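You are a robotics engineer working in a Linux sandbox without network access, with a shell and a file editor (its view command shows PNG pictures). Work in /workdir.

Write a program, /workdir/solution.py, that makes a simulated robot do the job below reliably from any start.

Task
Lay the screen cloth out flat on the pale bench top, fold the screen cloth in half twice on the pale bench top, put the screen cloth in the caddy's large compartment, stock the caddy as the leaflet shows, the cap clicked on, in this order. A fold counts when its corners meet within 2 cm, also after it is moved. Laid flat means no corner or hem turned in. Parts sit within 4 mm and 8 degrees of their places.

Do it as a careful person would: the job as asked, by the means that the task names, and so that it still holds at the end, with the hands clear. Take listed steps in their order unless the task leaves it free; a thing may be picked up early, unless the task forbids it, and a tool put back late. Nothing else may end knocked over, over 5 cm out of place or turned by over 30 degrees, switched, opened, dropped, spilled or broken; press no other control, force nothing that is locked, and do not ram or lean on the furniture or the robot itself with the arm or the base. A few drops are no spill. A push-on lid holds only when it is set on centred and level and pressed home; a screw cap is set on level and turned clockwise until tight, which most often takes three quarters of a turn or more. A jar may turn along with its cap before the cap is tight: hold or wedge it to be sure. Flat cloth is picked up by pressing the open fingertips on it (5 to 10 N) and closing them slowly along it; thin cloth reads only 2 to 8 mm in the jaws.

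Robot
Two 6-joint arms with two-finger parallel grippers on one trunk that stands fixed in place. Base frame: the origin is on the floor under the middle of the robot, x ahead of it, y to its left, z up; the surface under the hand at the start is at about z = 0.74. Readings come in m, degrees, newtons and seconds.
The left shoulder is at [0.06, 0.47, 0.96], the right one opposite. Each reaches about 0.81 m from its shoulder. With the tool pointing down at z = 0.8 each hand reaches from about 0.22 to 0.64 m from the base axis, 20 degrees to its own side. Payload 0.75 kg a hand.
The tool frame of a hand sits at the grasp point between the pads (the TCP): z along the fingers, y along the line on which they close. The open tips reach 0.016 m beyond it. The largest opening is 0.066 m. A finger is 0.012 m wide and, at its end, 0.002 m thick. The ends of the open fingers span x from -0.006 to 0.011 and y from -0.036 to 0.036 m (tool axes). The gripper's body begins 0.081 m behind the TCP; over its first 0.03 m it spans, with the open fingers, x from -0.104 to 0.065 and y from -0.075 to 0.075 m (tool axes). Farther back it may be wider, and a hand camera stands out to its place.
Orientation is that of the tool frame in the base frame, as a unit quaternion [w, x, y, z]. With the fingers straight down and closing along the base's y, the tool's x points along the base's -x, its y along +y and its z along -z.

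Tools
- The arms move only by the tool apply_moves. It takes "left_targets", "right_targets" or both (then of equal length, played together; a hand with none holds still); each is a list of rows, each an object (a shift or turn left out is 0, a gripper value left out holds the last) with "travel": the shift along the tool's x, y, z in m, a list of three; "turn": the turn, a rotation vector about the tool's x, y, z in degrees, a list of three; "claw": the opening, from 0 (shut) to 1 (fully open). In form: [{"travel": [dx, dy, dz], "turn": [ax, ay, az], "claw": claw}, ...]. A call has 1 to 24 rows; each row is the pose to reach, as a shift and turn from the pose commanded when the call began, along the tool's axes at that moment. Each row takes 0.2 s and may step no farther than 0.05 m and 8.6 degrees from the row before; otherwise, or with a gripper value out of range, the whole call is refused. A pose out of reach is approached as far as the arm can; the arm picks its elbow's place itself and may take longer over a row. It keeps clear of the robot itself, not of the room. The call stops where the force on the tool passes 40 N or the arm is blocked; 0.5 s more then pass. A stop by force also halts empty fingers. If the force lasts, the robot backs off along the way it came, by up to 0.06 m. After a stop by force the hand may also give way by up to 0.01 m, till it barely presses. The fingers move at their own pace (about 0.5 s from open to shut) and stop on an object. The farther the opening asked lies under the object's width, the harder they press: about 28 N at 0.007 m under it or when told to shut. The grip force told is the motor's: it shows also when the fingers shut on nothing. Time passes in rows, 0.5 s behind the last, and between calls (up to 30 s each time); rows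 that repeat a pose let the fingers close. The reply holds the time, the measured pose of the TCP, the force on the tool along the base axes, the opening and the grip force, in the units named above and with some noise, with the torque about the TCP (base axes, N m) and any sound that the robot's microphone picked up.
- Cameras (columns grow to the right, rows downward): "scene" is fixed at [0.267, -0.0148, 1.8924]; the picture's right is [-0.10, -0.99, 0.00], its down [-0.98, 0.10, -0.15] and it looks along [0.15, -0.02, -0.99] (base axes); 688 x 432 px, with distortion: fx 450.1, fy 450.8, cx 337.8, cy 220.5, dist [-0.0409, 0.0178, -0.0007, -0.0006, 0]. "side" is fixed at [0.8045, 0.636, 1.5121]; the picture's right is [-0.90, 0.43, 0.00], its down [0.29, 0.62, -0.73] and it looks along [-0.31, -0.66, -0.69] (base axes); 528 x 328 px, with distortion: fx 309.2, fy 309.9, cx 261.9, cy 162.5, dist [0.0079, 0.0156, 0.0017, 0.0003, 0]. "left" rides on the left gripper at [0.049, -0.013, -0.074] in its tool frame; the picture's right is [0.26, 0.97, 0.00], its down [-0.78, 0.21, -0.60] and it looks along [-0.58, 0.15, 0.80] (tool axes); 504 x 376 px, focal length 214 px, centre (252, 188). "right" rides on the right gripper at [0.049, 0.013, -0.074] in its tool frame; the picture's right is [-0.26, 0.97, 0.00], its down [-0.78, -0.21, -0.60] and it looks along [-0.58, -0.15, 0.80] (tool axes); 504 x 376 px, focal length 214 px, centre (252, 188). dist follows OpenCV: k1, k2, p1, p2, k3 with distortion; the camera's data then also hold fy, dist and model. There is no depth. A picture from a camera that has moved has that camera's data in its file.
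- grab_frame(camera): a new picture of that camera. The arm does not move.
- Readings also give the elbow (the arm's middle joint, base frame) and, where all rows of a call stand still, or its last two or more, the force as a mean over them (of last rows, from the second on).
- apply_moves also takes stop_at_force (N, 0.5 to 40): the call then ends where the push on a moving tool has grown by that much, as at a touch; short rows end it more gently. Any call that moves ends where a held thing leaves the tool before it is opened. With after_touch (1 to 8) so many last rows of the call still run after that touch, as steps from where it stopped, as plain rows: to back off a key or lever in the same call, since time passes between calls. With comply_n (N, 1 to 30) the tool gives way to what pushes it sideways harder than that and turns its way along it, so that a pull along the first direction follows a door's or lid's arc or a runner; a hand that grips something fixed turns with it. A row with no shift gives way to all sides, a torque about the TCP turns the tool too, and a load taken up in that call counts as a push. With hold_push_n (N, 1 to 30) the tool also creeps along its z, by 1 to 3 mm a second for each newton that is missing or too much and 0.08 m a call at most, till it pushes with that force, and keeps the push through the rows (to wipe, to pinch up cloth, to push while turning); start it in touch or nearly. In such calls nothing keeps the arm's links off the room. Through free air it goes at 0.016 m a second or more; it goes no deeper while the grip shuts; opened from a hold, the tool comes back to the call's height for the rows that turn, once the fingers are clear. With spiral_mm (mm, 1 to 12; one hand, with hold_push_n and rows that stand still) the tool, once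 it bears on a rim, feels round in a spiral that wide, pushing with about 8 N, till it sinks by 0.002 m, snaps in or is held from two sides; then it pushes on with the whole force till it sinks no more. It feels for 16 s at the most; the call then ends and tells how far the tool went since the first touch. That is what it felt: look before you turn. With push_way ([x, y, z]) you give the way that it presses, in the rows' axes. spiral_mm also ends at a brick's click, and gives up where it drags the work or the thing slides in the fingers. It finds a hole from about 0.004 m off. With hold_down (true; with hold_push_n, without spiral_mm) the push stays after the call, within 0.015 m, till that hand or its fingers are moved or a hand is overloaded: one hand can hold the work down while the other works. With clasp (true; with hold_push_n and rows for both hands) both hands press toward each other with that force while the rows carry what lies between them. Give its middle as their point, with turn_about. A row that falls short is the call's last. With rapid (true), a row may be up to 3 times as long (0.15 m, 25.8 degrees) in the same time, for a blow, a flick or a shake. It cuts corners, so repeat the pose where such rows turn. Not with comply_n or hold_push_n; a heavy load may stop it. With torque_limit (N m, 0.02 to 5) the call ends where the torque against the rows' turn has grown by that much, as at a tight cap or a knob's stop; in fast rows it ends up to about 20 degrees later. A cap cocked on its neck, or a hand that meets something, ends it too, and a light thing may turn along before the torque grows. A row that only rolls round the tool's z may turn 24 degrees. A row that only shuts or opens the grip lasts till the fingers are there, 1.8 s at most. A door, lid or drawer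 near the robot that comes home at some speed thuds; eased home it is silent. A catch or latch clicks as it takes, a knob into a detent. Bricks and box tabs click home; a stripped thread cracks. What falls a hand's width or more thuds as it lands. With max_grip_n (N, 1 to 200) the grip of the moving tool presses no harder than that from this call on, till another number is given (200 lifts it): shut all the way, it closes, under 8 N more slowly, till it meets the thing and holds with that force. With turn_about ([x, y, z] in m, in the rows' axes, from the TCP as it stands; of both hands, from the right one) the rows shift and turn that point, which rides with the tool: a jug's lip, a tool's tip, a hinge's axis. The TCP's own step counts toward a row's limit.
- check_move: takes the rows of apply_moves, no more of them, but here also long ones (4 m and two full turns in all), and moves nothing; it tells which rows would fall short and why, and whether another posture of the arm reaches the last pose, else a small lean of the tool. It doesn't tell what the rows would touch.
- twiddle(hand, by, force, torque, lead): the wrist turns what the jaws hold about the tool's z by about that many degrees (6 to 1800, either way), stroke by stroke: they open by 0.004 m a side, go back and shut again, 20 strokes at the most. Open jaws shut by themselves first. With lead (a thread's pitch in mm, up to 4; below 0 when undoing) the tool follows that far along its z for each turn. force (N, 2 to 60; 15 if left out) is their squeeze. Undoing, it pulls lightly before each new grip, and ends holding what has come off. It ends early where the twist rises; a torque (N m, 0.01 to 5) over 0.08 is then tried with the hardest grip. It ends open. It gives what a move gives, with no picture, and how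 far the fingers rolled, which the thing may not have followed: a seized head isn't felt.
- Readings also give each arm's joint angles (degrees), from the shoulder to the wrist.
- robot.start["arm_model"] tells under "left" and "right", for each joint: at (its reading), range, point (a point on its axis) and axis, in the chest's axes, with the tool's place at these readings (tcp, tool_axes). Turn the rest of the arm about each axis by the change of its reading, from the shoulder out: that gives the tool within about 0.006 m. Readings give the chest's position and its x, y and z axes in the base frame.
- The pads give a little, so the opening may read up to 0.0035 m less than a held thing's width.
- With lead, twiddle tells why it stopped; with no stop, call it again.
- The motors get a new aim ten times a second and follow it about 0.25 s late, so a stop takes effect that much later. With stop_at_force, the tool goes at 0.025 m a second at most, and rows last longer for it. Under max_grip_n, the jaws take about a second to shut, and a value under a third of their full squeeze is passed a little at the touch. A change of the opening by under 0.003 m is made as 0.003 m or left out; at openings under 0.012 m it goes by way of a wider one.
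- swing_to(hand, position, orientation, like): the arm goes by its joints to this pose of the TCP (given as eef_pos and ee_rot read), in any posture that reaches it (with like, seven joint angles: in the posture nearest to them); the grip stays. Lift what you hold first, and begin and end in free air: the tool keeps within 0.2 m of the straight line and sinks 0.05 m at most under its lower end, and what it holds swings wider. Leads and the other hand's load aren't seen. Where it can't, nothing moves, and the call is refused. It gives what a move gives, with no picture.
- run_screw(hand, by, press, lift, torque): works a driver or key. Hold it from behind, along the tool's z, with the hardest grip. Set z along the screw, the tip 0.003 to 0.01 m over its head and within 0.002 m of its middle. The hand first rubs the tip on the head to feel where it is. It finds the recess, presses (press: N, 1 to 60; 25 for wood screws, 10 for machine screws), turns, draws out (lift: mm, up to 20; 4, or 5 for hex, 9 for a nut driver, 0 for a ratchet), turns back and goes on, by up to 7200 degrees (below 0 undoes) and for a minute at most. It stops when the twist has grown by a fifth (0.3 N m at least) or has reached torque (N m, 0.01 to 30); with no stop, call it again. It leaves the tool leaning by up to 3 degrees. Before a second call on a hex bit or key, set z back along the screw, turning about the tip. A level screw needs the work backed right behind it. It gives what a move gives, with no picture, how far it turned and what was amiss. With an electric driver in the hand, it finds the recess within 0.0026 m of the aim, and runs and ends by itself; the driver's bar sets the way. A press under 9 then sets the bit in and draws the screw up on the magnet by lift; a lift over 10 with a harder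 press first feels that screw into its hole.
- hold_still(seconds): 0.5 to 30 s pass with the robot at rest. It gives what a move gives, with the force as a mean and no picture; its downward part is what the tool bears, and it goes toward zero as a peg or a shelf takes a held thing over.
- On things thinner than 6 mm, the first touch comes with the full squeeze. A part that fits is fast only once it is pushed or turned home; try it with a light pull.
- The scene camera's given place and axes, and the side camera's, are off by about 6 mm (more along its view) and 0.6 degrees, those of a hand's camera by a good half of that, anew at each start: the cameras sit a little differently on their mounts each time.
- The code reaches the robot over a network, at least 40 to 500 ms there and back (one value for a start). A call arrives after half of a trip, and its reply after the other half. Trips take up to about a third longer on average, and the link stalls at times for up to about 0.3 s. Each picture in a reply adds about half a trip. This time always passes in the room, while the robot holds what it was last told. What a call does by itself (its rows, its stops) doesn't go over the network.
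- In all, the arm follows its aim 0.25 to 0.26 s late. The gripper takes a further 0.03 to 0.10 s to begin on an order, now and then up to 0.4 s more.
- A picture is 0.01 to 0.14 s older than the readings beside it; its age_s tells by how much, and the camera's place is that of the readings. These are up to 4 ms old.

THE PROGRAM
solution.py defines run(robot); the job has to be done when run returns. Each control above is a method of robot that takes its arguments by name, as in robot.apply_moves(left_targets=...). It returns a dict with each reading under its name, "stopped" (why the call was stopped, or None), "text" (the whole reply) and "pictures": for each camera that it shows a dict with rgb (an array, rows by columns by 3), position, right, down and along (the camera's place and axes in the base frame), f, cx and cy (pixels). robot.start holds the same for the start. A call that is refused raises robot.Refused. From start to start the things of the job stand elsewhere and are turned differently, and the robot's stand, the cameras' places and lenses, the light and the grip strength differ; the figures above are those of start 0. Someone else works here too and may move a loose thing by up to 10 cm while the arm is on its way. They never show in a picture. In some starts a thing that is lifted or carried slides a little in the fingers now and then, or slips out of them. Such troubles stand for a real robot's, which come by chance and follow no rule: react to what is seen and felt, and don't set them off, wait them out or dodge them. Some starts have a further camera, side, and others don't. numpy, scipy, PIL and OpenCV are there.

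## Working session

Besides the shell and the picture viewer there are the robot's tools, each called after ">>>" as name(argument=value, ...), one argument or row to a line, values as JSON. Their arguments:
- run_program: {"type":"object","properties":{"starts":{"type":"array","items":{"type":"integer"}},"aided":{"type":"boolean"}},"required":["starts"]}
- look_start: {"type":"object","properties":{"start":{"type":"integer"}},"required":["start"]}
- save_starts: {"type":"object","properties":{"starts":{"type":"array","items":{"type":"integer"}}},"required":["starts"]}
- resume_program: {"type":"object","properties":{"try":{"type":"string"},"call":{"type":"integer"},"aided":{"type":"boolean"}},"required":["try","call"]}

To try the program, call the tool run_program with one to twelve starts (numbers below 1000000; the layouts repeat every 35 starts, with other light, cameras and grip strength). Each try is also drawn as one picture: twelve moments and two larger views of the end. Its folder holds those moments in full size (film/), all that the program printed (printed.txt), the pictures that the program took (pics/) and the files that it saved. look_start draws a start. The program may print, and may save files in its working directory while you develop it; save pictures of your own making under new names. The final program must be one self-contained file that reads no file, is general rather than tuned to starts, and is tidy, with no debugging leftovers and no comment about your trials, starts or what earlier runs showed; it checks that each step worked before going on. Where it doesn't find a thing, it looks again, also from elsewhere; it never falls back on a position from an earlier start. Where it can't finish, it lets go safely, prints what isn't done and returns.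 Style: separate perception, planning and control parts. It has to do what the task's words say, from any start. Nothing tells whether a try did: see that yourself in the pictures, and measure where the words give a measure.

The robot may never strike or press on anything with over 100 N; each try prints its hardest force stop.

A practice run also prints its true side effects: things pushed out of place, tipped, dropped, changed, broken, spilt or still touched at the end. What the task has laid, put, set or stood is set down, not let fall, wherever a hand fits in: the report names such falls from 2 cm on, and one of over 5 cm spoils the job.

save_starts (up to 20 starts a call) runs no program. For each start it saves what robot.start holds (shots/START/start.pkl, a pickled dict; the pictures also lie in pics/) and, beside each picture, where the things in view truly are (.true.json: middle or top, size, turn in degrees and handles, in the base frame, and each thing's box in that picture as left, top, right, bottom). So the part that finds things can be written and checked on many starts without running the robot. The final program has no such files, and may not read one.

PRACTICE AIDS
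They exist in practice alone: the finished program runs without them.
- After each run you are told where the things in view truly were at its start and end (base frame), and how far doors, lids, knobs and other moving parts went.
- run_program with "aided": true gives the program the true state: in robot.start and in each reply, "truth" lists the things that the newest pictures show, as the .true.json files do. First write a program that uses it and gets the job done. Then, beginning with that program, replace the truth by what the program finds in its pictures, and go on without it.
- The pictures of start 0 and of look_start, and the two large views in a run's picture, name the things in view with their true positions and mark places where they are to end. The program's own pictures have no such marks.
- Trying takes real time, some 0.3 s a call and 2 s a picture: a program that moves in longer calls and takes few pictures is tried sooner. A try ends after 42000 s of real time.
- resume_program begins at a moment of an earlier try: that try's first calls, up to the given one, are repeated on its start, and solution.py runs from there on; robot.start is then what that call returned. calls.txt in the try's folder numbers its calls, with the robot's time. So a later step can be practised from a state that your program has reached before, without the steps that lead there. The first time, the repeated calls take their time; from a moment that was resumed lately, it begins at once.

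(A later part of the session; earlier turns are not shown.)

```bash
cd /workdir/dev; python3 sum6.py 110 v 2>&1 | sed 's/#[0-9]*://g'; cat sum6.py | head -50
```

```text
151 | 18 1:42 X42 X42 X44 1:36 Sa64 Dt70 p96/10 p96/10 p98/12 Flip80 Da76 p79 p81 p92/17 p96/11 p98/11 p98/12 k97/12 k97/14 k98/13 k97/14 k98/13 Flip81 Dt71 p88 p98/10 Flip81 Da76 p90 p97/9 97/8F FLAT@1486 48 F1+13 28 F2-53 1:41 Sa44 1:23 St37 X38 Sa41 St32 X32 Sa70 X71 Dt74 p91/5 p94/12 p96/12 p94/18 p96/14 p96/14 sl95/11 sl96/14 k96/8F 96/8F FLAT@2372 49 F1+10 X47 fp51 26 F2+15 26 26 E-14>14 1:40 Sa45 St74 Sa85 Dt71 p93/3 p95/4 p99/9 k98/9 k98/7F 98/7F FLAT@2958 50 F1+13 28 F2-46 1:34 St34 Sa40 Sa51 St80 Da70 p86 p85 p88 p91/8 p89 p87 Da62 p86 p89 p90 p88 p87 p94/7 k93/10 Dt77 p88 p93/7 p96/9 p99/8F k99/8F 99/8F FLAT@3992 50 F1+12 29 F2-131 1:36 Sa45 St41 Sa48 St41 Sa40 St43 X46 Sa43
152 | 22 1:22 1:24 Sa37 1:32 St78 X79 Sa84 Dt74 p92/16 p94/12 p96/13 p97/13 k97/7F k97/6F 97/6F FLAT@768 50 F1+16 25 F2+15 26 r11(11) 26 E+15>15 25 C+14 25 END [] real 1761@1395
153 | X29 1:X30 St69 Sa93/8 Da74 p89 p100/5F 100/5F FLAT@516 51 F1+5 26 F2+17 26 26 E-21>21 1:36 Sa47 St73 Da73 p90/4 p92/9 p92/8 p98/4 sl98/4 k97/4 Dt78 p93/5 k93/5 Flip78 Dt66 p78 p89 p92/26 p95/16 p95/16 sl96/16 k95/12 k96/15 k97/4F 97/4F FLAT@1627 50 F1-29 X49 X49 X49 X15 1:30 X30 St40 Sa83 Dt72 p89 p91/7 p92/7 p100/5F 100/6F FLAT@2236 50 F1+7 26 F2+20 26 r15(15) k26 r7(7) 26 E+19>20 25 C+19 25 END [] real 3883@2975
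154 | 31 St66 X69 Sa81 1:37 St75 Da73 p74 p76 p77 p94/7 p95/6F p92/5 sl98/6F k98/4F 98/4F FLAT@807 50 F1+4 26 F2+13 26 r7(12) 26 E+13>13 25 C+10 25 END [] real 1734@1418
155 | 26 1:27 Sa20 1:33 Sa42 1:28 St24 X24 X26 1:28 St27 Sa64 X19 1:31 X32 Sa33 St35 X36 Sa38 1:38 Sa40 1:31 X31 Sa45 St35 Sa42 St78 Da71 p92/13 p93/20 p98/21 k98/22 k97/15 k97/4 k97/4 Dt76 p92/2 p93/6 p94/3 p94/6 p94/5 p95/6 Flip78 Da73 p93/5 p94/6 p96/6 p96/5 p95/5 p98/5F k97/5 k95/6 Dt79 p91/9 p94/8 p95/7 p96/6 p95/4 p97/4F k96/5 k94/5 Flip78 Da73 p95/6 p95/6F p99/7F 99/7F FLAT@3006 50 F1+8 X48 fp50 25 F2+26 26 26 E-25>25 X25 1:32 Sa44 St66 Sa83 Dt77 p93/6 p95/6 p95/7 p96/8F p99/9 k98/16 Flip78 Da71 p94/9 p95/12 p97/10 p97/10 p97/12 k98/3F 98/4F FLAT@4035 49 F1+9 25 F2+15 26 26 E-14>14 1:34 X33 X32 X33 1:32 X32 X32 Sa46 St68
156 | 29 1:24 St58 X60 X58 X63 Dt32 1:30 Sa73 St96/21 k95/12 Da76 p91/9 p92/11 p93/18 p93/20 p96/17 p98/27 Flip83 Dt77 p92/16 p97/14 p100/17 k99/4F 99/4F FLAT@1336 50 F1+13 25 F2+12 26 r11(13) 26 E+11>11 25 C+14 25 END [] real 2361@1979
157 | 31 X32 X33 X34 1:29 Sa43 St45 St92/10 Da74 p86 p94/11 p96/9 p99/8F k98/8F k98/5F 98/5F FLAT@791 50 F1+5 X47 fp50 25 F2+13 25 r7(9) 25 E+12>12 25 C+9 X25 END [] real 1910@1512
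158 | 28 1:34 1:36 Sa41 St69 Dt67 p81 p92/7 p94/6 p95/5 p96/5 sl96/6F sl97/5F k97/5F 97/6F FLAT@807 50 F1+8 X45 fp50 X49 fp51 26 F2-34 1:41 Sa59 Dt75 p89 p94/6F p96/5F p99/5F k98/5F 98/5F FLAT@1365 50 F1+8 27 F2-44 X28 1:60 X19 1:21 1:26 St31 Sa44 1:32 St29 X29 Sa40 Sa35 1:26 St31 Sa74 Dt72 p86 p91/19 p94/22 p94/16 p94/12 p94/14 sl93/11 Da77 p87 p88 p91/16 p90 p90/20 p94/22 k94/21 k93/18 k93/18 Flip76 Dt73 p85 p92/19 p94/18 p94/18 p97/18 k96/16 Flip77 Da70 p81 p90/40 p89 p93/22 p91/18 p96/16 k96/14 Flip76 Dt76 p87 p94/6F p96/10 p96/9 p99/9 99/9 FLAT@3640 50 F1+8 26 F2+13 26 r14(15) k26 r22(27) k25 r10(10) 25 E+14>21 25 C+20 X25 END [] real 5680@4416
159 | 27 St90/9 Da76 p80 p94/2 p97/8 sl100/6F k99/6F 99/6F FLAT@500 50 F1+5 26 F2+16 26 r6(9) 26 E-16>16 1:42 X41 X42 1:28 Sa45 St50 Sa69 St92/4 Da80 p92/6 p93/10 p94/5 p99/4F sl98/6F k99/2F k99/4F 99/4F FLAT@1367 49 F1+16 26 F2+20 26 26 E-20>20 X26 1:42 X44 Sa40 St85 Da76 p83 p92/5 p90 p91/3 p87 p90 Dt75 p96/5 p97/6F k97/6F k97/5F k97/4F 97/5F FLAT@2202 50 F1+13 X46 fp50 X47 fp50 X46 fp49 XF2(ay to do that with the cloth) 49 XF2(ay to do that with the cloth) 49 XF2(ay to do that with the cloth) 49 XF2(ay to do that with the cloth) 49 Sa96/6 p97/7F p98/6F 98/6F FLAT@2589 49 F1+9 25 F2+17 25 r13(17) 25 E+17>17 26 C+27 X26 END [] real 4136@3249
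160 | 25 1:36 Sa23 1:28 1:36 Sa48 St42 X41 X40 X41 Sa45 St69 Da70 p87 p88 p93/16 p94/11 p94/8 p95/11 Da72 p91/13 p93/14 p95/8 X97/12 Da77 p91/15 p90/19 p95/11 p95/12 p95/18 p96/26 Flip75 Da76 p93/6 p92/10 p94/10 p93/14 p92/15 p93/14 k93/15 k92/10 Dt70 p91/18 p91/27 p94/21 p94/23 p96/13 k97/14 k96/14 k96/24 k97/6 Flip80 Dt74 p89 p92/18 p94/18 p96/12 p97/11 Flip72 Da82 p93/17 p93/16 p95/13 p95/14 p94/5 p95/5 k95/4 k96/5 Dt75 p94/4 p96/4 p97/5 p98/5F k98/5F k98/5F k97/5F k98/4F 98/4F FLAT@3292 50 F1+9 27 F2-27 1:33 Sa37 St91/11 Da75 p94/9 p95/10 p96/8F p96/8 p98/7F k97/6F 97/6F FLAT@3807 48 F1+6 28 F2-130 1:36 St29 Sa46 St74 Da71 p94/10 p95/8F p97/9 k97/9 97/9 FLAT@4323 50 F1+19 26 F2+21 26 r10(10) 26 E-22>22 1:56
161 | X32 1:38 Sa46 St46 St87 Dt64 p88 p89 p91/6 p93/7 St84 Dt57 p85 p86 p86 p87 p86 p86 Da73 p96/4 p96/4 p97/4F sl99/3F X99/2F 99/3F FLAT@1067 50 F1+16 26 F2+22 26 26 E-22>22 1:56 X58 X59 X60 X60 X60 1:32 Sa34 1:28 1:30 Sa50 X35 St47 Sa58 St84 Da72 p93/7 p92/7 p94/6 p95/9 p99/10 sl99/12 k98/11 k98/8F k98/7F k97/8F k98/8F k98/8F 98/8F FLAT@2284 50 F1+13 26 F2+23 26 r3(21) 26 E-23>23 1:48 Sa70 St84 Da74 p74 p75 p78 Dt74 p95/8 k95/8 Da78 p86 p89 p94/5 p95/4F p95/6 p98/5F k97/5F 97/5F FLAT@3124 50 F1+14 X49 fp50 X47 fp50 X46 fp50 26 F2-35 1:43 Sa58 Dt67 p83 p87 p91/18 p93/19 p95/21 p95/21 k96/20 Flip76 Dt76 p94/17 p95/19 p96/24 k95/6 Da80 p87 p97/10 p98/9 98/9 FLAT@4162 49 F1+9 X48 fp50 25 F2+13 26 26 E-12>12 1:31 Sa53 St85 Da72 p70 p74 p91/12 p93/15 p96/13 p97/12 k97/14
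162 | XX23 XXX25 1:40 X39 1:24 1:26 1:38 St64 Da69 p73 p93/20 p93/20 p97/19 p97/20 k97/16 k97/16 Flip79 Da73 p73 p78 Dt76 p87 p97/9 p98/12 k98/5F 98/5F FLAT@1334 49 F1+7 26 F2+13 26 26 E-10>10 X26 1:34 Sa82 Dt73 p87 p89 p93/6 p95/5 k95/5 k95/5 Da75 p86 p80 p84 p81 p87 p79 Da57 p78 p78 p86 p92/8 p85 p92/8 Dt74 p91/5 p96/9 p101/8F k101/8 k100/7F 100/6F FLAT@2601 50 F1+10 26 F2+20 26 26 E-20>20 1:44 Sa44 1:33 Sa37 1:27 St48 Sa91/4 X91/5 X91/6 X91/5 Da71 p92/6 p90/9 p94/9 p97/5F p98/5F sl99/9 k97/9 k96/9 k97/9 97/9 FLAT@3597 49 F1+11 X48 fp50 25 F2-47 1:37 Sa47 St50 Sa36 St46 Sa39 St44 X44 X43 1:27 1:26 1:41 Sa32 Sa32 X32 1:27
# whole history: sum6.py RUN [v]
import sys,glob,re
V=len(sys.argv)>2
for d in sorted(glob.glob('/workdir/runs/%s_start*'%sys.argv[1]),key=lambda s:int(s.split('start')[1])):
    out=[]; act=''; gap=[]
    if V and d.split('start')[1] not in sys.argv[2:] and sys.argv[2]!='v': continue
    for l in open(d+'/log.txt'):
        if re.match(r'\S*(Error|Trouble|Mishap)',l): out.append(l.strip()[:70])
        m=re.match(r'\[(\d+) t(\d+)\] (.*)',l)
        if not m: continue
        r=m[3]
        if r.startswith('DID'):
            w=r.split(); act+={'shallow':'S','deep':'D','strip':'1:','pull':'p','slide':'sl'}.get(w[1],w[1])+(w[2][0] if w[1] in('shallow','deep') else '')
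        elif k:=re.match('MISHAP (fold it in half again|fold it in half|put it in the caddy|make its corners) (.*)',r):
            if 'does not lie' not in k[2]: out.append('X%s(%s)'%({21:'F2',15:'F1',19:'C',16:'E'}[len(k[1])],k[2][-28:]))
        elif r.startswith('MISHAP'): act+='X'
        elif (k:=re.match(r'f(\d+) area ([\d.]+) .*miss \[(.*)\] *(FLAT)?',r)):
            a=float(k[2])
            if V: out.append('%s%s%.0f%s%s'%('#%s:'%k[1] if int(k[1])%10==0 else '',act,100*a,'/%.0f'%max(map(float,k[3].split(','))) if a>0.9 else '','F' if k[4] else ''))
            act=''
        elif k:=re.match(r'RISE (\S+) true (\[.*?\]|None)',r):
            if float(r.split()[-1])<0.5: out.append('%sr%s(%s)'%(act,k[1].split('.')[0],'%.0f'%max(eval(k[2])) if eval(k[2]) else ''))
        elif r.startswith('LAYERS'): gap.append(re.search(r'max (\d+)',r)[1])
        elif k:=re.match(r'f\d+ corners .* gaps \[(.*)\] open',r): g=sorted(map(int,k[1].split(',')))
        elif k:=re.match('STEP (.*) (True|False)',r):
            n={'lay':'FLAT','put':'C','mak':'E'}.get(k[1][:3],'F2' if 'again' in k[1] else 'F1')
            out.append('%s@%s'%(n,m[2]) if n=='FLAT' else '%s%s%s'%(n,'+' if k[2]=='True' else '-',g[1] if n=='F1' else '>'.join(gap))); gap=[]
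        elif r.startswith(('AGAIN','ALL STOCKED','END')): out.append(r[:60]+'@'+m[2])
    print(d.split('start')[1],'|',' '.join(out))
```

```bash
cd /workdir/dev; python3 f2.py 110 2>&1 | cut -c1-250; grep -h "blocked\|passed its limit\|REFUSED\|ease again" ../runs/110_start*/log.txt | cut -c1-300
```

```text
151 662 [386.9, -7.7] -31 [30, -7] [[344.7, -79.5], [458.3, -97.5]] -99: P36 h28 h28/38 
      u [139 158 130 125] v [42 54 88 92] z [1 1 1 4] max 53 top 0.76 share 1.12 [164.0, 179.0]
151 1029 [384.2, -5.3] -33 [30, -7] [[344.7, -79.5], [458.3, -97.5]] -99: P72 
151 1052 [372.9, -0.2] -33 [30, -7] [[344.7, -79.5], [458.3, -97.5]] -99: P48 h48 h48/44 
      u [143 152 155 153] v [72 69 63 69] z [1 4 3 6] max 15 top 0.757 share 1.03 [152.5, 153.5] OK
151 1283 [383.2, -1.7] -31 [30, -7] [[344.7, -79.5], [458.3, -97.5]] -99: P48 h46 h46/32 
      u [149 160 180 147] v [64 53 31 60] z [1 3 1 12] max 46 top 0.765 share 1.11 [151.9, 180.4]
151 1716 [381.4, -3.1] -32 [30, -7] [[344.7, -79.5], [458.3, -97.5]] -99: P36 h36 h36/24 
      u [145 152 186 151] v [71 -25 -54 59] z [3 1 1 6] max 131 top 0.769 share 1.15 [175.2, 182.6]
152 353 [393.6, -28.7] -31 [30, -7] [[373.5, -71.7], [483.5, -105.3]] -107: P38 h38 h38/49 
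      u [145 148 149 148] v [65 61 55 68] z [2 3 3 11] max 15 top 0.762 share 1.01 [150.7, 152.5] OK
153 222 [412.2, -56.2] -16 [40, 3] [[380.2, -86.0], [493.8, -104.0]] -99: P57 h54 h51/51 
      u [141 147 148 136] v [69 66 66 76] z [1 1 8 8] max 17 top 0.764 share 1.06 [155.6, 156.1] OK
153 880 [400.1, -57.6] -24 [30, -7] [[382.0, -65.7], [492.0, -99.3]] -107: P57 h57 h57/48 
      u [131 141 145 141] v [61 72 72 78] z [9 12 15 16] max 20 top 0.756 share 1.04 [152.1, 155.5] OK
154 373 [392.2, -17.8] -30 [30, -7] [[369.7, -81.5], [483.3, -99.5]] -99: P46 h43 h43/40 
      u [149 156 154 147] v [63 61 65 62] z [1 3 8 12] max 13 top 0.755 share 1.03 [151.2, 153.0] OK
155 1206 [395.2, -24.9] -30 [30, -7] [[344.7, -102.5], [458.3, -120.5]] -99: P66 
155 1229 [383.0, -20.9] -31 [30, -7] [[344.7, -102.5], [458.3, -120.5]] -99: P50 h50 h50/46 
      u [150 146 143 138] v [56 68 76 76] z [1 8 13 13] max 26 top 0.76 share 1.01 [150.1, 155.6] OK
155 1618 [393.8, -28.3] -32 [30, -7] [[344.7, -102.5], [458.3, -120.5]] -99: P33 h33 h33/43 
      u [142 150 150 148] v [67 65 63 66] z [1 4 8 15] max 15 top 0.756 share 1.01 [150.3, 153.5] OK
156 599 [390.9, -48.2] -23 [30, -7] [[373.7, -79.5], [487.3, -97.5]] -99: P47 h47 h47/52 
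      u [139 147 149 145] v [65 63 60 64] z [3 4 4 13] max 12 top 0.757 share 1.01 [150.6, 151.0] OK
157 377 [380.2, -1.8] -32 [30, -7] [[344.7, -77.5], [458.3, -95.5]] -99: P50 h18 
157 402 [367.3, 7.1] -32 [30, -7] [[344.7, -77.5], [458.3, -95.5]] -99: P48 h45 h45/43 
      u [136 143 146 145] v [76 75 70 71] z [1 5 8 9] max 13 top 0.756 share 1.00 [149.0, 150.0] OK
158 363 [403.5, -35.9] -24 [35, -2] [[378.2, -77.5], [491.8, -95.5]] -99: P51 h20 
158 388 [383.1, -29.9] -25 [30, -7] [[378.2, -77.5], [491.8, -95.5]] -99: P20 
158 411 [372.7, -24.0] -26 [30, -7] [[378.2, -77.5], [491.8, -95.5]] -99: P44 h31 h31/44 
      u [125 148 152 151] v [84 76 63 63] z [4 4 1 7] max 34 top 0.757 share 1.03 [154.1, 161.8]
158 589 [401.4, -37.2] -23 [35, -2] [[378.2, -77.5], [491.8, -95.5]] -99: P31 h31 h31/37 
      u [146 150 175 143] v [67 61 39 69] z [1 1 1 2] max 44 top 0.758 share 1.10 [154.0, 175.0]
158 1515 [405.6, -36.6] -23 [35, -2] [[378.2, -77.5], [491.8, -95.5]] -99: P54 h51 h51/48 
      u [144 146 147 144] v [72 64 71 71] z [1 3 13 14] max 13 top 0.761 share 1.03 [151.8, 153.0] OK
159 235 [407.3, -61.4] -16 [35, -2] [[375.5, -82.2], [485.5, -115.8]] -107: P37 h37 h37/51 
      u [143 145 151 136] v [62 59 63 66] z [1 4 5 8] max 16 top 0.758 share 1.04 [153.3, 153.6] OK
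159 576 [409.1, -63.9] -17 [30, -7] [[375.5, -82.2], [485.5, -115.8]] -107: P48 h48 h48/70 
      u [143 147 150 137] v [62 56 59 70] z [5 7 14 5] max 20 top 0.763 share 1.06 [155.0, 157.0] OK
159 911 [406.4, -55.7] -14 [35, -2] [[375.5, -82.2], [485.5, -115.8]] -107: P22 
159 934 [389.8, -51.3] -17 [30, -7] [[375.5, -82.2], [485.5, -115.8]] -107: P20 
159 957 [374.6, -53.9] -16 [30, -7] [[375.5, -82.2], [485.5, -115.8]] -107: P46 h20 
159 1072 [407.3, -61.7] -16 [35, -2] [[375.5, -82.2], [485.5, -115.8]] -107: P40 h37 h37/44 
      u [138 145 150 143] v [65 62 59 60] z [1 7 7 16] max 17 top 0.756 share 1.00 [148.9, 152.7] OK
160 1336 [390.7, -14.3] -32 [30, -7] [[353.2, -90.0], [466.8, -108.0]] -99: P32 h31 h31/36 
      u [144 162 151 147] v [63 52 69 73] z [1 6 7 9] max 27 top 0.756 share 1.07 [158.4, 161.3]
160 1542 [392.9, -16.2] -32 [30, -7] [[353.2, -90.0], [466.8, -108.0]] -99: P48 h46 h46/34 
      u [119 127 176 127] v [82 -46 -35 70] z [8 1 13 1] max 130 top 0.773 share 1.11 [171.8, 189.3]
160 1748 [393.0, -12.2] -31 [30, -7] [[353.2, -90.0], [466.8, -108.0]] -99: P50 h49 h49/42 
      u [144 148 149 131] v [75 70 71 60] z [2 6 8 10] max 21 top 0.762 share 1.02 [150.6, 152.7] OK
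161 502 [403.2, -52.7] -24 [30, -7] [[355.2, -81.5], [468.8, -99.5]] -99: P34 h34 h34/44 
      u [146 152 151 146] v [63 57 66 57] z [1 2 12 22] max 22 top 0.762 share 1.04 [151.5, 154.4] OK
161 1018 [403.7, -53.0] -23 [30, -7] [[355.2, -81.5], [468.8, -99.5]] -99: P49 h48 h48/46 
      u [147 150 153 137] v [66 55 65 62] z [1 7 13 21] max 23 top 0.761 share 1.03 [151.5, 153.7] OK
161 1379 [404.3, -53.0] -24 [30, -7] [[355.2, -81.5], [468.8, -99.5]] -99: P18 
161 1402 [396.6, -49.8] -26 [30, -7] [[355.2, -81.5], [468.8, -99.5]] -99: P19 
161 1425 [386.8, -36.9] -29 [30, -7] [[355.2, -81.5], [468.8, -99.5]] -99: P37 h19 
161 1450 [374.7, -26.5] -32 [30, -7] [[355.2, -81.5], [468.8, -99.5]] -99: P47 h26 h26/42 
      u [132 166 156 145] v [67 57 57 66] z [1 4 19 12] max 35 top 0.766 share 1.05 [151.2, 162.7]
161 1835 [405.7, -54.1] -23 [30, -7] [[355.2, -81.5], [468.8, -99.5]] -99: P19 
161 1858 [393.8, -51.5] -25 [30, -7] [[355.2, -81.5], [468.8, -99.5]] -99: P35 h35 h35/46 
      u [140 149 151 146] v [71 67 64 66] z [5 7 8 12] max 13 top 0.758 share 1.01 [150.4, 151.0] OK
162 525 [383.0, -44.6] -22 [30, -7] [[332.2, -83.5], [445.8, -101.5]] -99: P29 h29 h29/41 
      u [147 153 158 151] v [64 59 63 63] z [1 5 7 8] max 13 top 0.756 share 1.03 [149.2, 155.4] OK
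162 1006 [378.4, -46.6] -24 [30, -7] [[332.2, -83.5], [445.8, -101.5]] -99: P41 h41 h41/41 
      u [145 162 151 151] v [70 60 65 68] z [3 1 2 9] max 20 top 0.76 share 1.02 [148.6, 155.2] OK
162 1380 [381.0, -43.8] -22 [30, -7] [[332.2, -83.5], [445.8, -101.5]] -99: P26 
162 1403 [368.0, -36.1] -23 [30, -7] [[332.2, -83.5], [445.8, -101.5]] -99: P60 h29 h29/36 
      u [124 142 146 155] v [83 78 67 52] z [1 2 14 19] max 47 top 0.764 share 1.00 [154.4, 156.4]
[472 t1056] ease again [0.9, -4.3, 4.0] [ 0.17  0.2  -0.6  -0.17 -0.03 -0.07] [-0.11 -0.07  0.75 -0.31 -0.13  0.12]
[1010 t2587] ease again [3.4, -1.2, 3.8] [ 0.12  0.16 -0.89 -0.14  0.02  0.01] [ 0.12  0.19  0.25  0.23  0.23 -0.02]
[1164 t2888] ease again [-1.5, 1.3, -3.5] [ 0.16  0.19  0.04 -0.11 -0.1   0.01] [-0.09 -0.02 -0.65  0.17  0.45 -0.06]
[109 t211] ease again [-2.8, 1.9, -2.2] [-0.2   0.2   0.65 -0.01  0.03  0.1 ] [ 0.09 -0.17 -0.25  0.04 -0.24 -0.21]
[1677 t4220] NOTE apply_moves stopped in row 1 (right hand): the force on the tool passed its limit at 40 N (the readings are from after the stop); the commanded pose is now the measured one STOPPED stopped in row 1 (right hand): the force on the tool passed its limit at 40 N (the readings are from 
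[1752 t4411] NOTE apply_moves stopped in row 4 (right hand): the force on the tool passed its limit at 40 N (the readings are from after the stop); the commanded pose is now the measured one STOPPED stopped in row 4 (right hand): the force on the tool passed its limit at 40 N (the readings are from 
[690 t1583] ease again [-4.2, -0.8, -1.7] [-0.12 -0.69  1.2   0.03 -0.57  0.02] [ 0.04  0.28 -0.77  0.05 -0.14 -0.09]
[756 t1696] ease again [-0.4, -0.8, -3.9] [-0.01 -0.21  1.15 -0.12 -0.65  0.07] [ 0.08 -0.26 -0.29  0.01  0.36 -0.05]
[813 t1805] ease again [-0.6, 2.2, -3.6] [ 0.12 -0.09  0.52  0.01 -0.1  -0.12] [ 0.05 -0.28 -0.09  0.1  -0.26  0.06]
[511 t1100] ease again [-4.0, 0.1, -2.1] [ 0.14 -0.52  1.05 -0.15 -0.64 -0.06] [-0.14  0.25 -0.82  0.06  0.02  0.06]
[539 t1147] ease again [0.9, -3.7, 2.5] [-0.07  0.94 -1.6   0.18  1.28 -0.03] [-0.07 -0.19  0.81 -0.11 -0.04 -0.22]
[1675 t4036] ease again [1.9, -3.5, 4.6] [ 0.23 -0.06 -0.62 -0.34  0.03  0.51] [-0.06  0.19  0.24  0.29  0.52 -0.23]
[1573 t4148] NOTE apply_moves stopped in row 4 (right hand): the force on the tool passed its limit at 47 N (the readings are from after the stop); the commanded pose is now the measured one STOPPED stopped in row 4 (right hand): the force on the tool passed its limit at 47 N (the readings are from 
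[1588 t4180] NOTE apply_moves stopped in row 8 (right hand): the force on the tool passed its limit at 40 N (the readings are from after the stop); the commanded pose is now the measured one STOPPED stopped in row 8 (right hand): the force on the tool passed its limit at 40 N (the readings are from 
```

```bash
cd /workdir/dev; for s in 151 152 153 154 155 156 157 158 159 160 161 162; do echo == $s; grep "LAYERS\|STEP make\|STEP put\|STEP fold it in half again\|RISE.*share 0.2\|MISHAP make\|MISHAP put" ../runs/110_start$s/log.txt | grep -v "share [12]\.9\|share 2\.0" | cut -c1-170; done
```

```text
== 151
[685 t1578] LAYERS u [139 158 130 125] v [42 54 88 92] z [1 1 1 4] max 53 top 0.76 share 1.12 [164.0, 179.0]
[685 t1578] STEP fold it in half again False [164.0, 179.0] lee 28.5
[1075 t2515] LAYERS u [143 152 155 153] v [72 69 63 69] z [1 4 3 6] max 15 top 0.757 share 1.03 [152.5, 153.5]
[1075 t2515] STEP fold it in half again True [152.5, 153.5] lee -0.5
[1087 t2542] LAYERS u [148 156 158 153] v [74 70 64 71] z [1 4 3 6] max 14 top 0.757 share 1.05 [152.3, 156.1]
[1089 t2542] LAYERS u [148 155 158 153] v [74 70 65 71] z [1 4 3 6] max 14 top 0.757 share 1.05 [152.6, 156.0]
[1089 t2542] STEP make its corners meet False [152.6, 156.0] lee 2.0
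[1306 t3050] LAYERS u [149 160 180 147] v [64 53 31 60] z [ 1  3  1 12] max 46 top 0.765 share 1.11 [151.9, 180.4]
[1306 t3050] STEP fold it in half again False [151.9, 180.4] lee 99.0
[1739 t4080] LAYERS u [145 152 186 151] v [ 71 -25 -54  59] z [3 1 1 6] max 131 top 0.769 share 1.15 [175.2, 182.6]
[1739 t4080] STEP fold it in half again False [175.2, 182.6] lee 99.0
== 152
[377 t859] LAYERS u [145 148 149 148] v [65 61 55 68] z [ 2  3  3 11] max 15 top 0.762 share 1.01 [150.7, 152.5]
[377 t859] STEP fold it in half again True [150.7, 152.5] lee -1.5
[389 t886] LAYERS u [148 151 152 150] v [67 64 58 71] z [ 2  3  3 11] max 15 top 0.758 share 1.02 [151.0, 153.0]
[392 t895] RISE 11.3 true [3.0, 2.0, 11.0, 3.0] pointed Pl in [2.9, 3.0, -1.3, 6.4] lack 3.8 yaw 46 share 0.26
[396 t901] LAYERS u [148 151 152 150] v [67 64 58 71] z [ 2  3  3 11] max 15 top 0.758 share 1.02 [151.8, 152.2]
[396 t901] STEP make its corners meet True [151.8, 152.2] lee -0.5
[407 t928] LAYERS u [151 154 154 149] v [73 70 66 76] z [ 7  7  9 18] max 14 top 0.761 share 1.01 [150.9, 151.1]
[407 t928] STEP put it in the caddy True [150.9, 151.1] lee -3.5
== 153
[245 t616] LAYERS u [141 147 148 136] v [69 66 66 76] z [1 1 8 8] max 17 top 0.764 share 1.06 [155.6, 156.1]
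[245 t616] STEP fold it in half again True [155.6, 156.1] lee 3.0
[257 t647] LAYERS u [141 147 146 130] v [72 69 69 78] z [ 1  1  8 10] max 21 top 0.764 share 1.06 [154.0, 156.0]
[259 t647] LAYERS u [140 146 145 130] v [73 70 70 79] z [ 1  1  8 10] max 21 top 0.764 share 1.06 [154.0, 156.0]
[259 t647] STEP make its corners meet False [154.0, 156.0] lee 2.5
[904 t2337] LAYERS u [131 141 145 141] v [61 72 72 78] z [ 9 12 15 16] max 20 top 0.756 share 1.04 [152.1, 155.5]
[904 t2337] STEP fold it in half again True [152.1, 155.5] lee 1.0
[916 t2369] LAYERS u [133 141 144 138] v [60 71 71 77] z [ 9 12 15 15] max 19 top 0.757 share 1.04 [152.8, 155.3]
[919 t2378] RISE 15.6 true [15.0, 9.0, 12.0, 15.0] pointed bl in [9.3, 25.4, 11.3, 9.2] lack 6.3 yaw 46 share 0.26
[934 t2418] RISE 7.6 true [7.0, 3.0, 1.0, 7.0] pointed bl in [12.7, 24.4, 7.4, 4.5] lack 3.6 yaw 49 share 0.26
[938 t2424] LAYERS u [129 141 144 134] v [57 70 71 70] z [3 1 7 7] max 20 top 0.757 share 1.04 [152.1, 153.2]
[938 t2424] STEP make its corners meet True [152.1, 153.2] lee 0.0
[949 t2454] LAYERS u [131 143 142 135] v [60 72 75 76] z [ 7  5 11 11] max 19 top 0.759 share 1.02 [151.0, 152.0]
[949 t2454] STEP put it in the caddy True [151.0, 152.0] lee -0.5
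== 154
[396 t897] LAYERS u [149 156 154 147] v [63 61 65 62] z [ 1  3  8 12] max 13 top 0.755 share 1.03 [151.2, 153.0]
[396 t897] STEP fold it in half again True [151.2, 153.0] lee -0.5
[408 t925] LAYERS u [150 156 153 147] v [69 68 72 68] z [ 1  3  8 12] max 13 top 0.755 share 1.03 [152.4, 152.5]
[411 t934] RISE 7.7 true [1.0, 12.0, 8.0, 3.0] pointed Pl in [2.8, 5.7, -2.2, -0.6] lack 3.4 yaw 51 share 0.26
[415 t939] LAYERS u [150 156 153 147] v [69 68 72 68] z [ 1  3  8 12] max 13 top 0.755 share 1.03 [152.4, 152.4]
[415 t939] STEP make its corners meet True [152.4, 152.4] lee -0.5
[426 t966] LAYERS u [151 156 155 150] v [74 73 76 71] z [ 5  7 13 15] max 10 top 0.759 share 1.02 [150.3, 151.1]
[426 t966] STEP put it in the caddy True [150.3, 151.1] lee -2.5
== 155
[1256 t3161] LAYERS u [150 146 143 138] v [56 68 76 76] z [ 1  8 13 13] max 26 top 0.76 share 1.01 [150.1, 155.6]
[1256 t3161] STEP fold it in half again True [150.1, 155.6] lee 0.0
[1268 t3191] LAYERS u [150 147 144 139] v [60 70 79 79] z [ 1  7 12 12] max 25 top 0.76 share 1.02 [151.6, 155.9]
[1270 t3191] LAYERS u [150 146 144 139] v [61 71 80 80] z [ 1  7 12 12] max 25 top 0.76 share 1.02 [151.7, 155.8]
[1270 t3191] STEP make its corners meet False [151.7, 155.8] lee 2.5
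[1641 t4130] LAYERS u [142 150 150 148] v [67 65 63 66] z [ 1  4  8 15] max 15 top 0.756 share 1.01 [150.3, 153.5]
[1641 t4130] STEP fold it in half again True [150.3, 153.5] lee -1.5
[1653 t4160] LAYERS u [148 155 153 150] v [66 64 61 65] z [ 1  5  9 15] max 14 top 0.757 share 1.03 [150.6, 154.5]
[1655 t4160] LAYERS u [148 155 153 150] v [66 64 61 65] z [ 1  5  9 15] max 14 top 0.757 share 1.03 [150.6, 154.5]
[1655 t4160] STEP make its corners meet False [150.6, 154.5] lee 1.5
== 156
[622 t1430] LAYERS u [139 147 149 145] v [65 63 60 64] z [ 3  4  4 13] max 12 top 0.757 share 1.01 [150.6, 151.0]
[622 t1430] STEP fold it in half again True [150.6, 151.0] lee -2.5
[634 t1458] LAYERS u [143 151 152 147] v [65 62 60 64] z [ 3  4  5 13] max 11 top 0.758 share 1.02 [150.1, 153.3]
[637 t1467] RISE 11.3 true [4.0, 3.0, 13.0, 5.0] pointed bl in [5.1, 9.3, 6.9, 5.6] lack 4.8 yaw 50 share 0.26
[641 t1473] LAYERS u [143 151 152 147] v [65 62 60 64] z [ 3  4  5 13] max 11 top 0.758 share 1.02 [150.1, 153.3]
[641 t1473] STEP make its corners meet True [150.1, 153.3] lee -1.0
[652 t1500] LAYERS u [147 151 150 142] v [68 67 66 71] z [ 7  9 10 19] max 14 top 0.762 share 1.01 [150.1, 152.6]
[652 t1500] STEP put it in the caddy True [150.1, 152.6] lee -2.5
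== 157
[425 t925] LAYERS u [136 143 146 145] v [76 75 70 71] z [1 5 8 9] max 13 top 0.756 share 1.00 [149.0, 150.0]
[425 t925] STEP fold it in half again True [149.0, 150.0] lee -4.0
[437 t952] LAYERS u [141 147 150 145] v [71 70 67 68] z [1 4 9 9] max 12 top 0.755 share 1.02 [149.0, 152.9]
[440 t960] RISE 7.3 true [9.0, 1.0, 4.0, 9.0] pointed bl in [3.7, 4.8, 0.9, 2.0] lack 3.0 yaw 50 share 0.25
[444 t966] LAYERS u [141 147 150 145] v [71 70 67 68] z [1 4 9 9] max 12 top 0.755 share 1.02 [149.0, 153.1]
[444 t966] STEP make its corners meet True [149.0, 153.1] lee -2.5
[455 t993] LAYERS u [146 149 150 144] v [70 71 68 70] z [ 5  9 13 12] max 9 top 0.76 share 1.01 [149.0, 150.0]
[455 t993] STEP put it in the caddy True [149.0, 150.0] lee -3.5
== 158
[434 t1013] LAYERS u [125 148 152 151] v [84 76 63 63] z [4 4 1 7] max 34 top 0.757 share 1.03 [154.1, 161.8]
[434 t1013] STEP fold it in half again False [154.1, 161.8] lee 13.5
[612 t1459] LAYERS u [146 150 175 143] v [67 61 39 69] z [1 1 1 2] max 44 top 0.758 share 1.10 [154.0, 175.0]
[612 t1459] STEP fold it in half again False [154.0, 175.0] lee 29.5
[1538 t3733] LAYERS u [144 146 147 144] v [72 64 71 71] z [ 1  3 13 14] max 13 top 0.761 share 1.03 [151.8, 153.0]
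[1538 t3733] STEP fold it in half again True [151.8, 153.0] lee -0.5
[1550 t3762] LAYERS u [144 145 145 142] v [73 65 70 70] z [ 1  3 15 15] max 14 top 0.761 share 1.03 [151.0, 152.8]
[1553 t3771] RISE 14.3 true [15.0, 15.0, 1.0, 3.0] pointed Pl in [2.9, 5.3, 1.9, 6.7] lack 4.8 yaw 53 share 0.26
[1567 t3804] RISE 22.1 true [24.0, 27.0, 1.0, 3.0] pointed Pl in [10.0, 8.9, -1.4, 18.9] lack 2.9 yaw 48 share 0.26
[1581 t3838] RISE 10.2 true [5.0, 10.0, 1.0, 3.0] pointed bl in [3.9, 3.2, 3.9, 23.0] lack 6.2 yaw 45 share 0.25
[1585 t3845] LAYERS u [140 129 143 145] v [73 56 69 68] z [ 1  3  5 10] max 21 top 0.757 share 1.01 [151.6, 152.2]
[1585 t3845] STEP make its corners meet True [151.6, 152.2] lee -3.5
[1596 t3872] LAYERS u [147 135 148 149] v [73 57 69 62] z [ 5  7 12 16] max 20 top 0.76 share 1.01 [149.0, 151.0]
[1596 t3872] STEP put it in the caddy True [149.0, 151.0] lee -2.5
== 159
[262 t604] LAYERS u [143 145 151 136] v [62 59 63 66] z [1 4 5 8] max 16 top 0.758 share 1.04 [153.3, 153.6]
[262 t604] STEP fold it in half again True [153.3, 153.6] lee 1.0
[274 t634] LAYERS u [144 146 152 137] v [67 63 67 69] z [1 4 6 9] max 16 top 0.757 share 1.04 [153.8, 153.9]
[277 t643] RISE 6.1 true [1.0, 9.0, 6.0, 4.0] pointed bl in [11.8, 15.2, 5.7, 12.9] lack 5.1 yaw 50 share 0.26
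[281 t649] LAYERS u [144 147 152 137] v [66 63 67 69] z [1 4 6 9] max 16 top 0.757 share 1.04 [153.8, 153.8]
[281 t649] STEP make its corners meet False [153.8, 153.8] lee 1.0
[600 t1465] LAYERS u [143 147 150 137] v [62 56 59 70] z [ 5  7 14  5] max 20 top 0.763 share 1.06 [155.0, 157.0]
[600 t1465] STEP fold it in half again True [155.0, 157.0] lee 3.0
[612 t1494] LAYERS u [146 151 151 137] v [66 60 62 72] z [ 5  7 15  5] max 20 top 0.763 share 1.06 [154.1, 157.5]
[614 t1494] LAYERS u [146 151 151 137] v [66 60 62 72] z [ 5  7 15  5] max 20 top 0.763 share 1.06 [154.1, 156.9]
[614 t1494] STEP make its corners meet False [154.1, 156.9] lee 3.0
[1095 t2692] LAYERS u [138 145 150 143] v [65 62 59 60] z [ 1  7  7 16] max 17 top 0.756 share 1.00 [148.9, 152.7]
[1095 t2692] STEP fold it in half again True [148.9, 152.7] lee -2.0
[1107 t2721] LAYERS u [142 149 152 141] v [67 64 61 61] z [ 1  7  8 17] max 17 top 0.757 share 1.01 [148.9, 153.5]
[1110 t2730] RISE 13.3 true [17.0, 8.0, 7.0, 1.0] pointed Pl in [12.9, 4.6, 4.9, 8.2] lack 2.2 yaw 49 share 0.25
[1114 t2736] LAYERS u [142 149 152 141] v [67 64 61 61] z [ 1  7  8 17] max 17 top 0.757 share 1.01 [148.8, 153.5]
[1114 t2736] STEP make its corners meet True [148.8, 153.5] lee -2.0
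[1125 t2765] LAYERS u [152 153 156 131] v [63 61 59 70] z [ 5 13 14 16] max 27 top 0.764 share 1.02 [152.3, 155.6]
[1125 t2765] STEP put it in the caddy True [152.3, 155.6] lee -0.5
== 160
[1359 t3388] LAYERS u [144 162 151 147] v [63 52 69 73] z [1 6 7 9] max 27 top 0.756 share 1.07 [158.4, 161.3]
[1359 t3388] STEP fold it in half again False [158.4, 161.3] lee 10.5
[1565 t3902] LAYERS u [119 127 176 127] v [ 82 -46 -35  70] z [ 8  1 13  1] max 130 top 0.773 share 1.11 [171.8, 189.3]
[1565 t3902] STEP fold it in half again False [171.8, 189.3] lee 99.0
[1771 t4418] LAYERS u [144 148 149 131] v [75 70 71 60] z [ 2  6  8 10] max 21 top 0.762 share 1.02 [150.6, 152.7]
[1771 t4418] STEP fold it in half again True [150.6, 152.7] lee -1.0
[1783 t4448] LAYERS u [143 147 149 130] v [75 70 72 61] z [ 2  6  8 10] max 22 top 0.762 share 1.03 [150.1, 154.1]
[1786 t4457] RISE 10.0 true [2.0, 10.0, 8.0, 6.0] pointed bl in [1.3, 20.3, -0.6, 2.2] lack 2.7 yaw 49 share 0.26
[1790 t4463] LAYERS u [143 147 149 130] v [75 69 72 61] z [ 2  6  8 10] max 22 top 0.762 share 1.03 [150.3, 154.2]
[1790 t4463] STEP make its corners meet False [150.3, 154.2] lee 0.5
== 161
[525 t1157] LAYERS u [146 152 151 146] v [63 57 66 57] z [ 1  2 12 22] max 22 top 0.762 share 1.04 [151.5, 154.4]
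[525 t1157] STEP fold it in half again True [151.5, 154.4] lee 1.0
[537 t1185] LAYERS u [146 152 151 146] v [66 60 68 60] z [ 1  2 12 22] max 22 top 0.762 share 1.05 [152.9, 155.1]
[539 t1185] LAYERS u [146 152 151 146] v [66 60 68 60] z [ 1  2 12 22] max 22 top 0.762 share 1.05 [152.7, 155.2]
[539 t1185] STEP make its corners meet False [152.7, 155.2] lee 4.0
[1041 t2372] LAYERS u [147 150 153 137] v [66 55 65 62] z [ 1  7 13 21] max 23 top 0.761 share 1.03 [151.5, 153.7]
[1041 t2372] STEP fold it in half again True [151.5, 153.7] lee 0.5
[1053 t2399] LAYERS u [146 149 152 137] v [71 61 70 66] z [ 1  7 14 21] max 23 top 0.762 share 1.04 [152.1, 153.0]
[1056 t2408] RISE 3.0 true [14.0, 21.0, 1.0, 7.0] pointed bl in [-1.8, 11.7, 1.7, 6.7] lack 1.8 yaw 58 share 0.26
[1060 t2413] LAYERS u [146 149 152 137] v [72 61 70 67] z [ 1  7 14 21] max 23 top 0.762 share 1.04 [152.6, 152.9]
[1060 t2413] STEP make its corners meet False [152.6, 152.9] lee 0.5
[1473 t3363] LAYERS u [132 166 156 145] v [67 57 57 66] z [ 1  4 19 12] max 35 top 0.766 share 1.05 [151.2, 162.7]
[1473 t3363] STEP fold it in half again False [151.2, 162.7] lee 12.5
[1881 t4297] LAYERS u [140 149 151 146] v [71 67 64 66] z [ 5  7  8 12] max 13 top 0.758 share 1.01 [150.4, 151.0]
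[1881 t4297] STEP fold it in half again True [150.4, 151.0] lee -2.5
[1893 t4324] LAYERS u [146 155 155 149] v [67 63 60 63] z [ 5  7  8 13] max 12 top 0.758 share 1.03 [151.2, 154.6]
[1895 t4324] LAYERS u [146 155 155 148] v [67 63 60 63] z [ 5  7  8 13] max 12 top 0.758 share 1.03 [151.3, 154.4]
[1895 t4324] STEP make its corners meet False [151.3, 154.4] lee 4.5
== 162
[549 t1439] LAYERS u [147 153 158 151] v [64 59 63 63] z [1 5 7 8] max 13 top 0.756 share 1.03 [149.2, 155.4]
[549 t1439] STEP fold it in half again True [149.2, 155.4] lee -1.0
[561 t1470] LAYERS u [151 157 159 151] v [70 64 67 69] z [1 6 8 9] max 10 top 0.757 share 1.05 [151.0, 155.2]
[563 t1470] LAYERS u [151 157 158 151] v [70 64 67 69] z [1 6 8 9] max 10 top 0.757 share 1.05 [151.2, 155.1]
[563 t1470] STEP make its corners meet False [151.2, 155.1] lee 1.5
[1029 t2701] LAYERS u [145 162 151 151] v [70 60 65 68] z [3 1 2 9] max 20 top 0.76 share 1.02 [148.6, 155.2]
[1029 t2701] STEP fold it in half again True [148.6, 155.2] lee 0.0
[1041 t2732] LAYERS u [149 166 156 153] v [74 64 69 72] z [4 1 3 9] max 20 top 0.76 share 1.05 [149.4, 159.9]
[1043 t2732] LAYERS u [150 166 156 153] v [74 64 69 72] z [4 1 3 9] max 20 top 0.76 share 1.05 [149.5, 160.0]
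[1043 t2732] STEP make its corners meet False [149.5, 160.0] lee 5.5
[1430 t3765] LAYERS u [124 142 146 155] v [83 78 67 52] z [ 1  2 14 19] max 47 top 0.764 share 1.00 [154.4, 156.4]
[1430 t3765] STEP fold it in half again False [154.4, 156.4] lee 15.0
```

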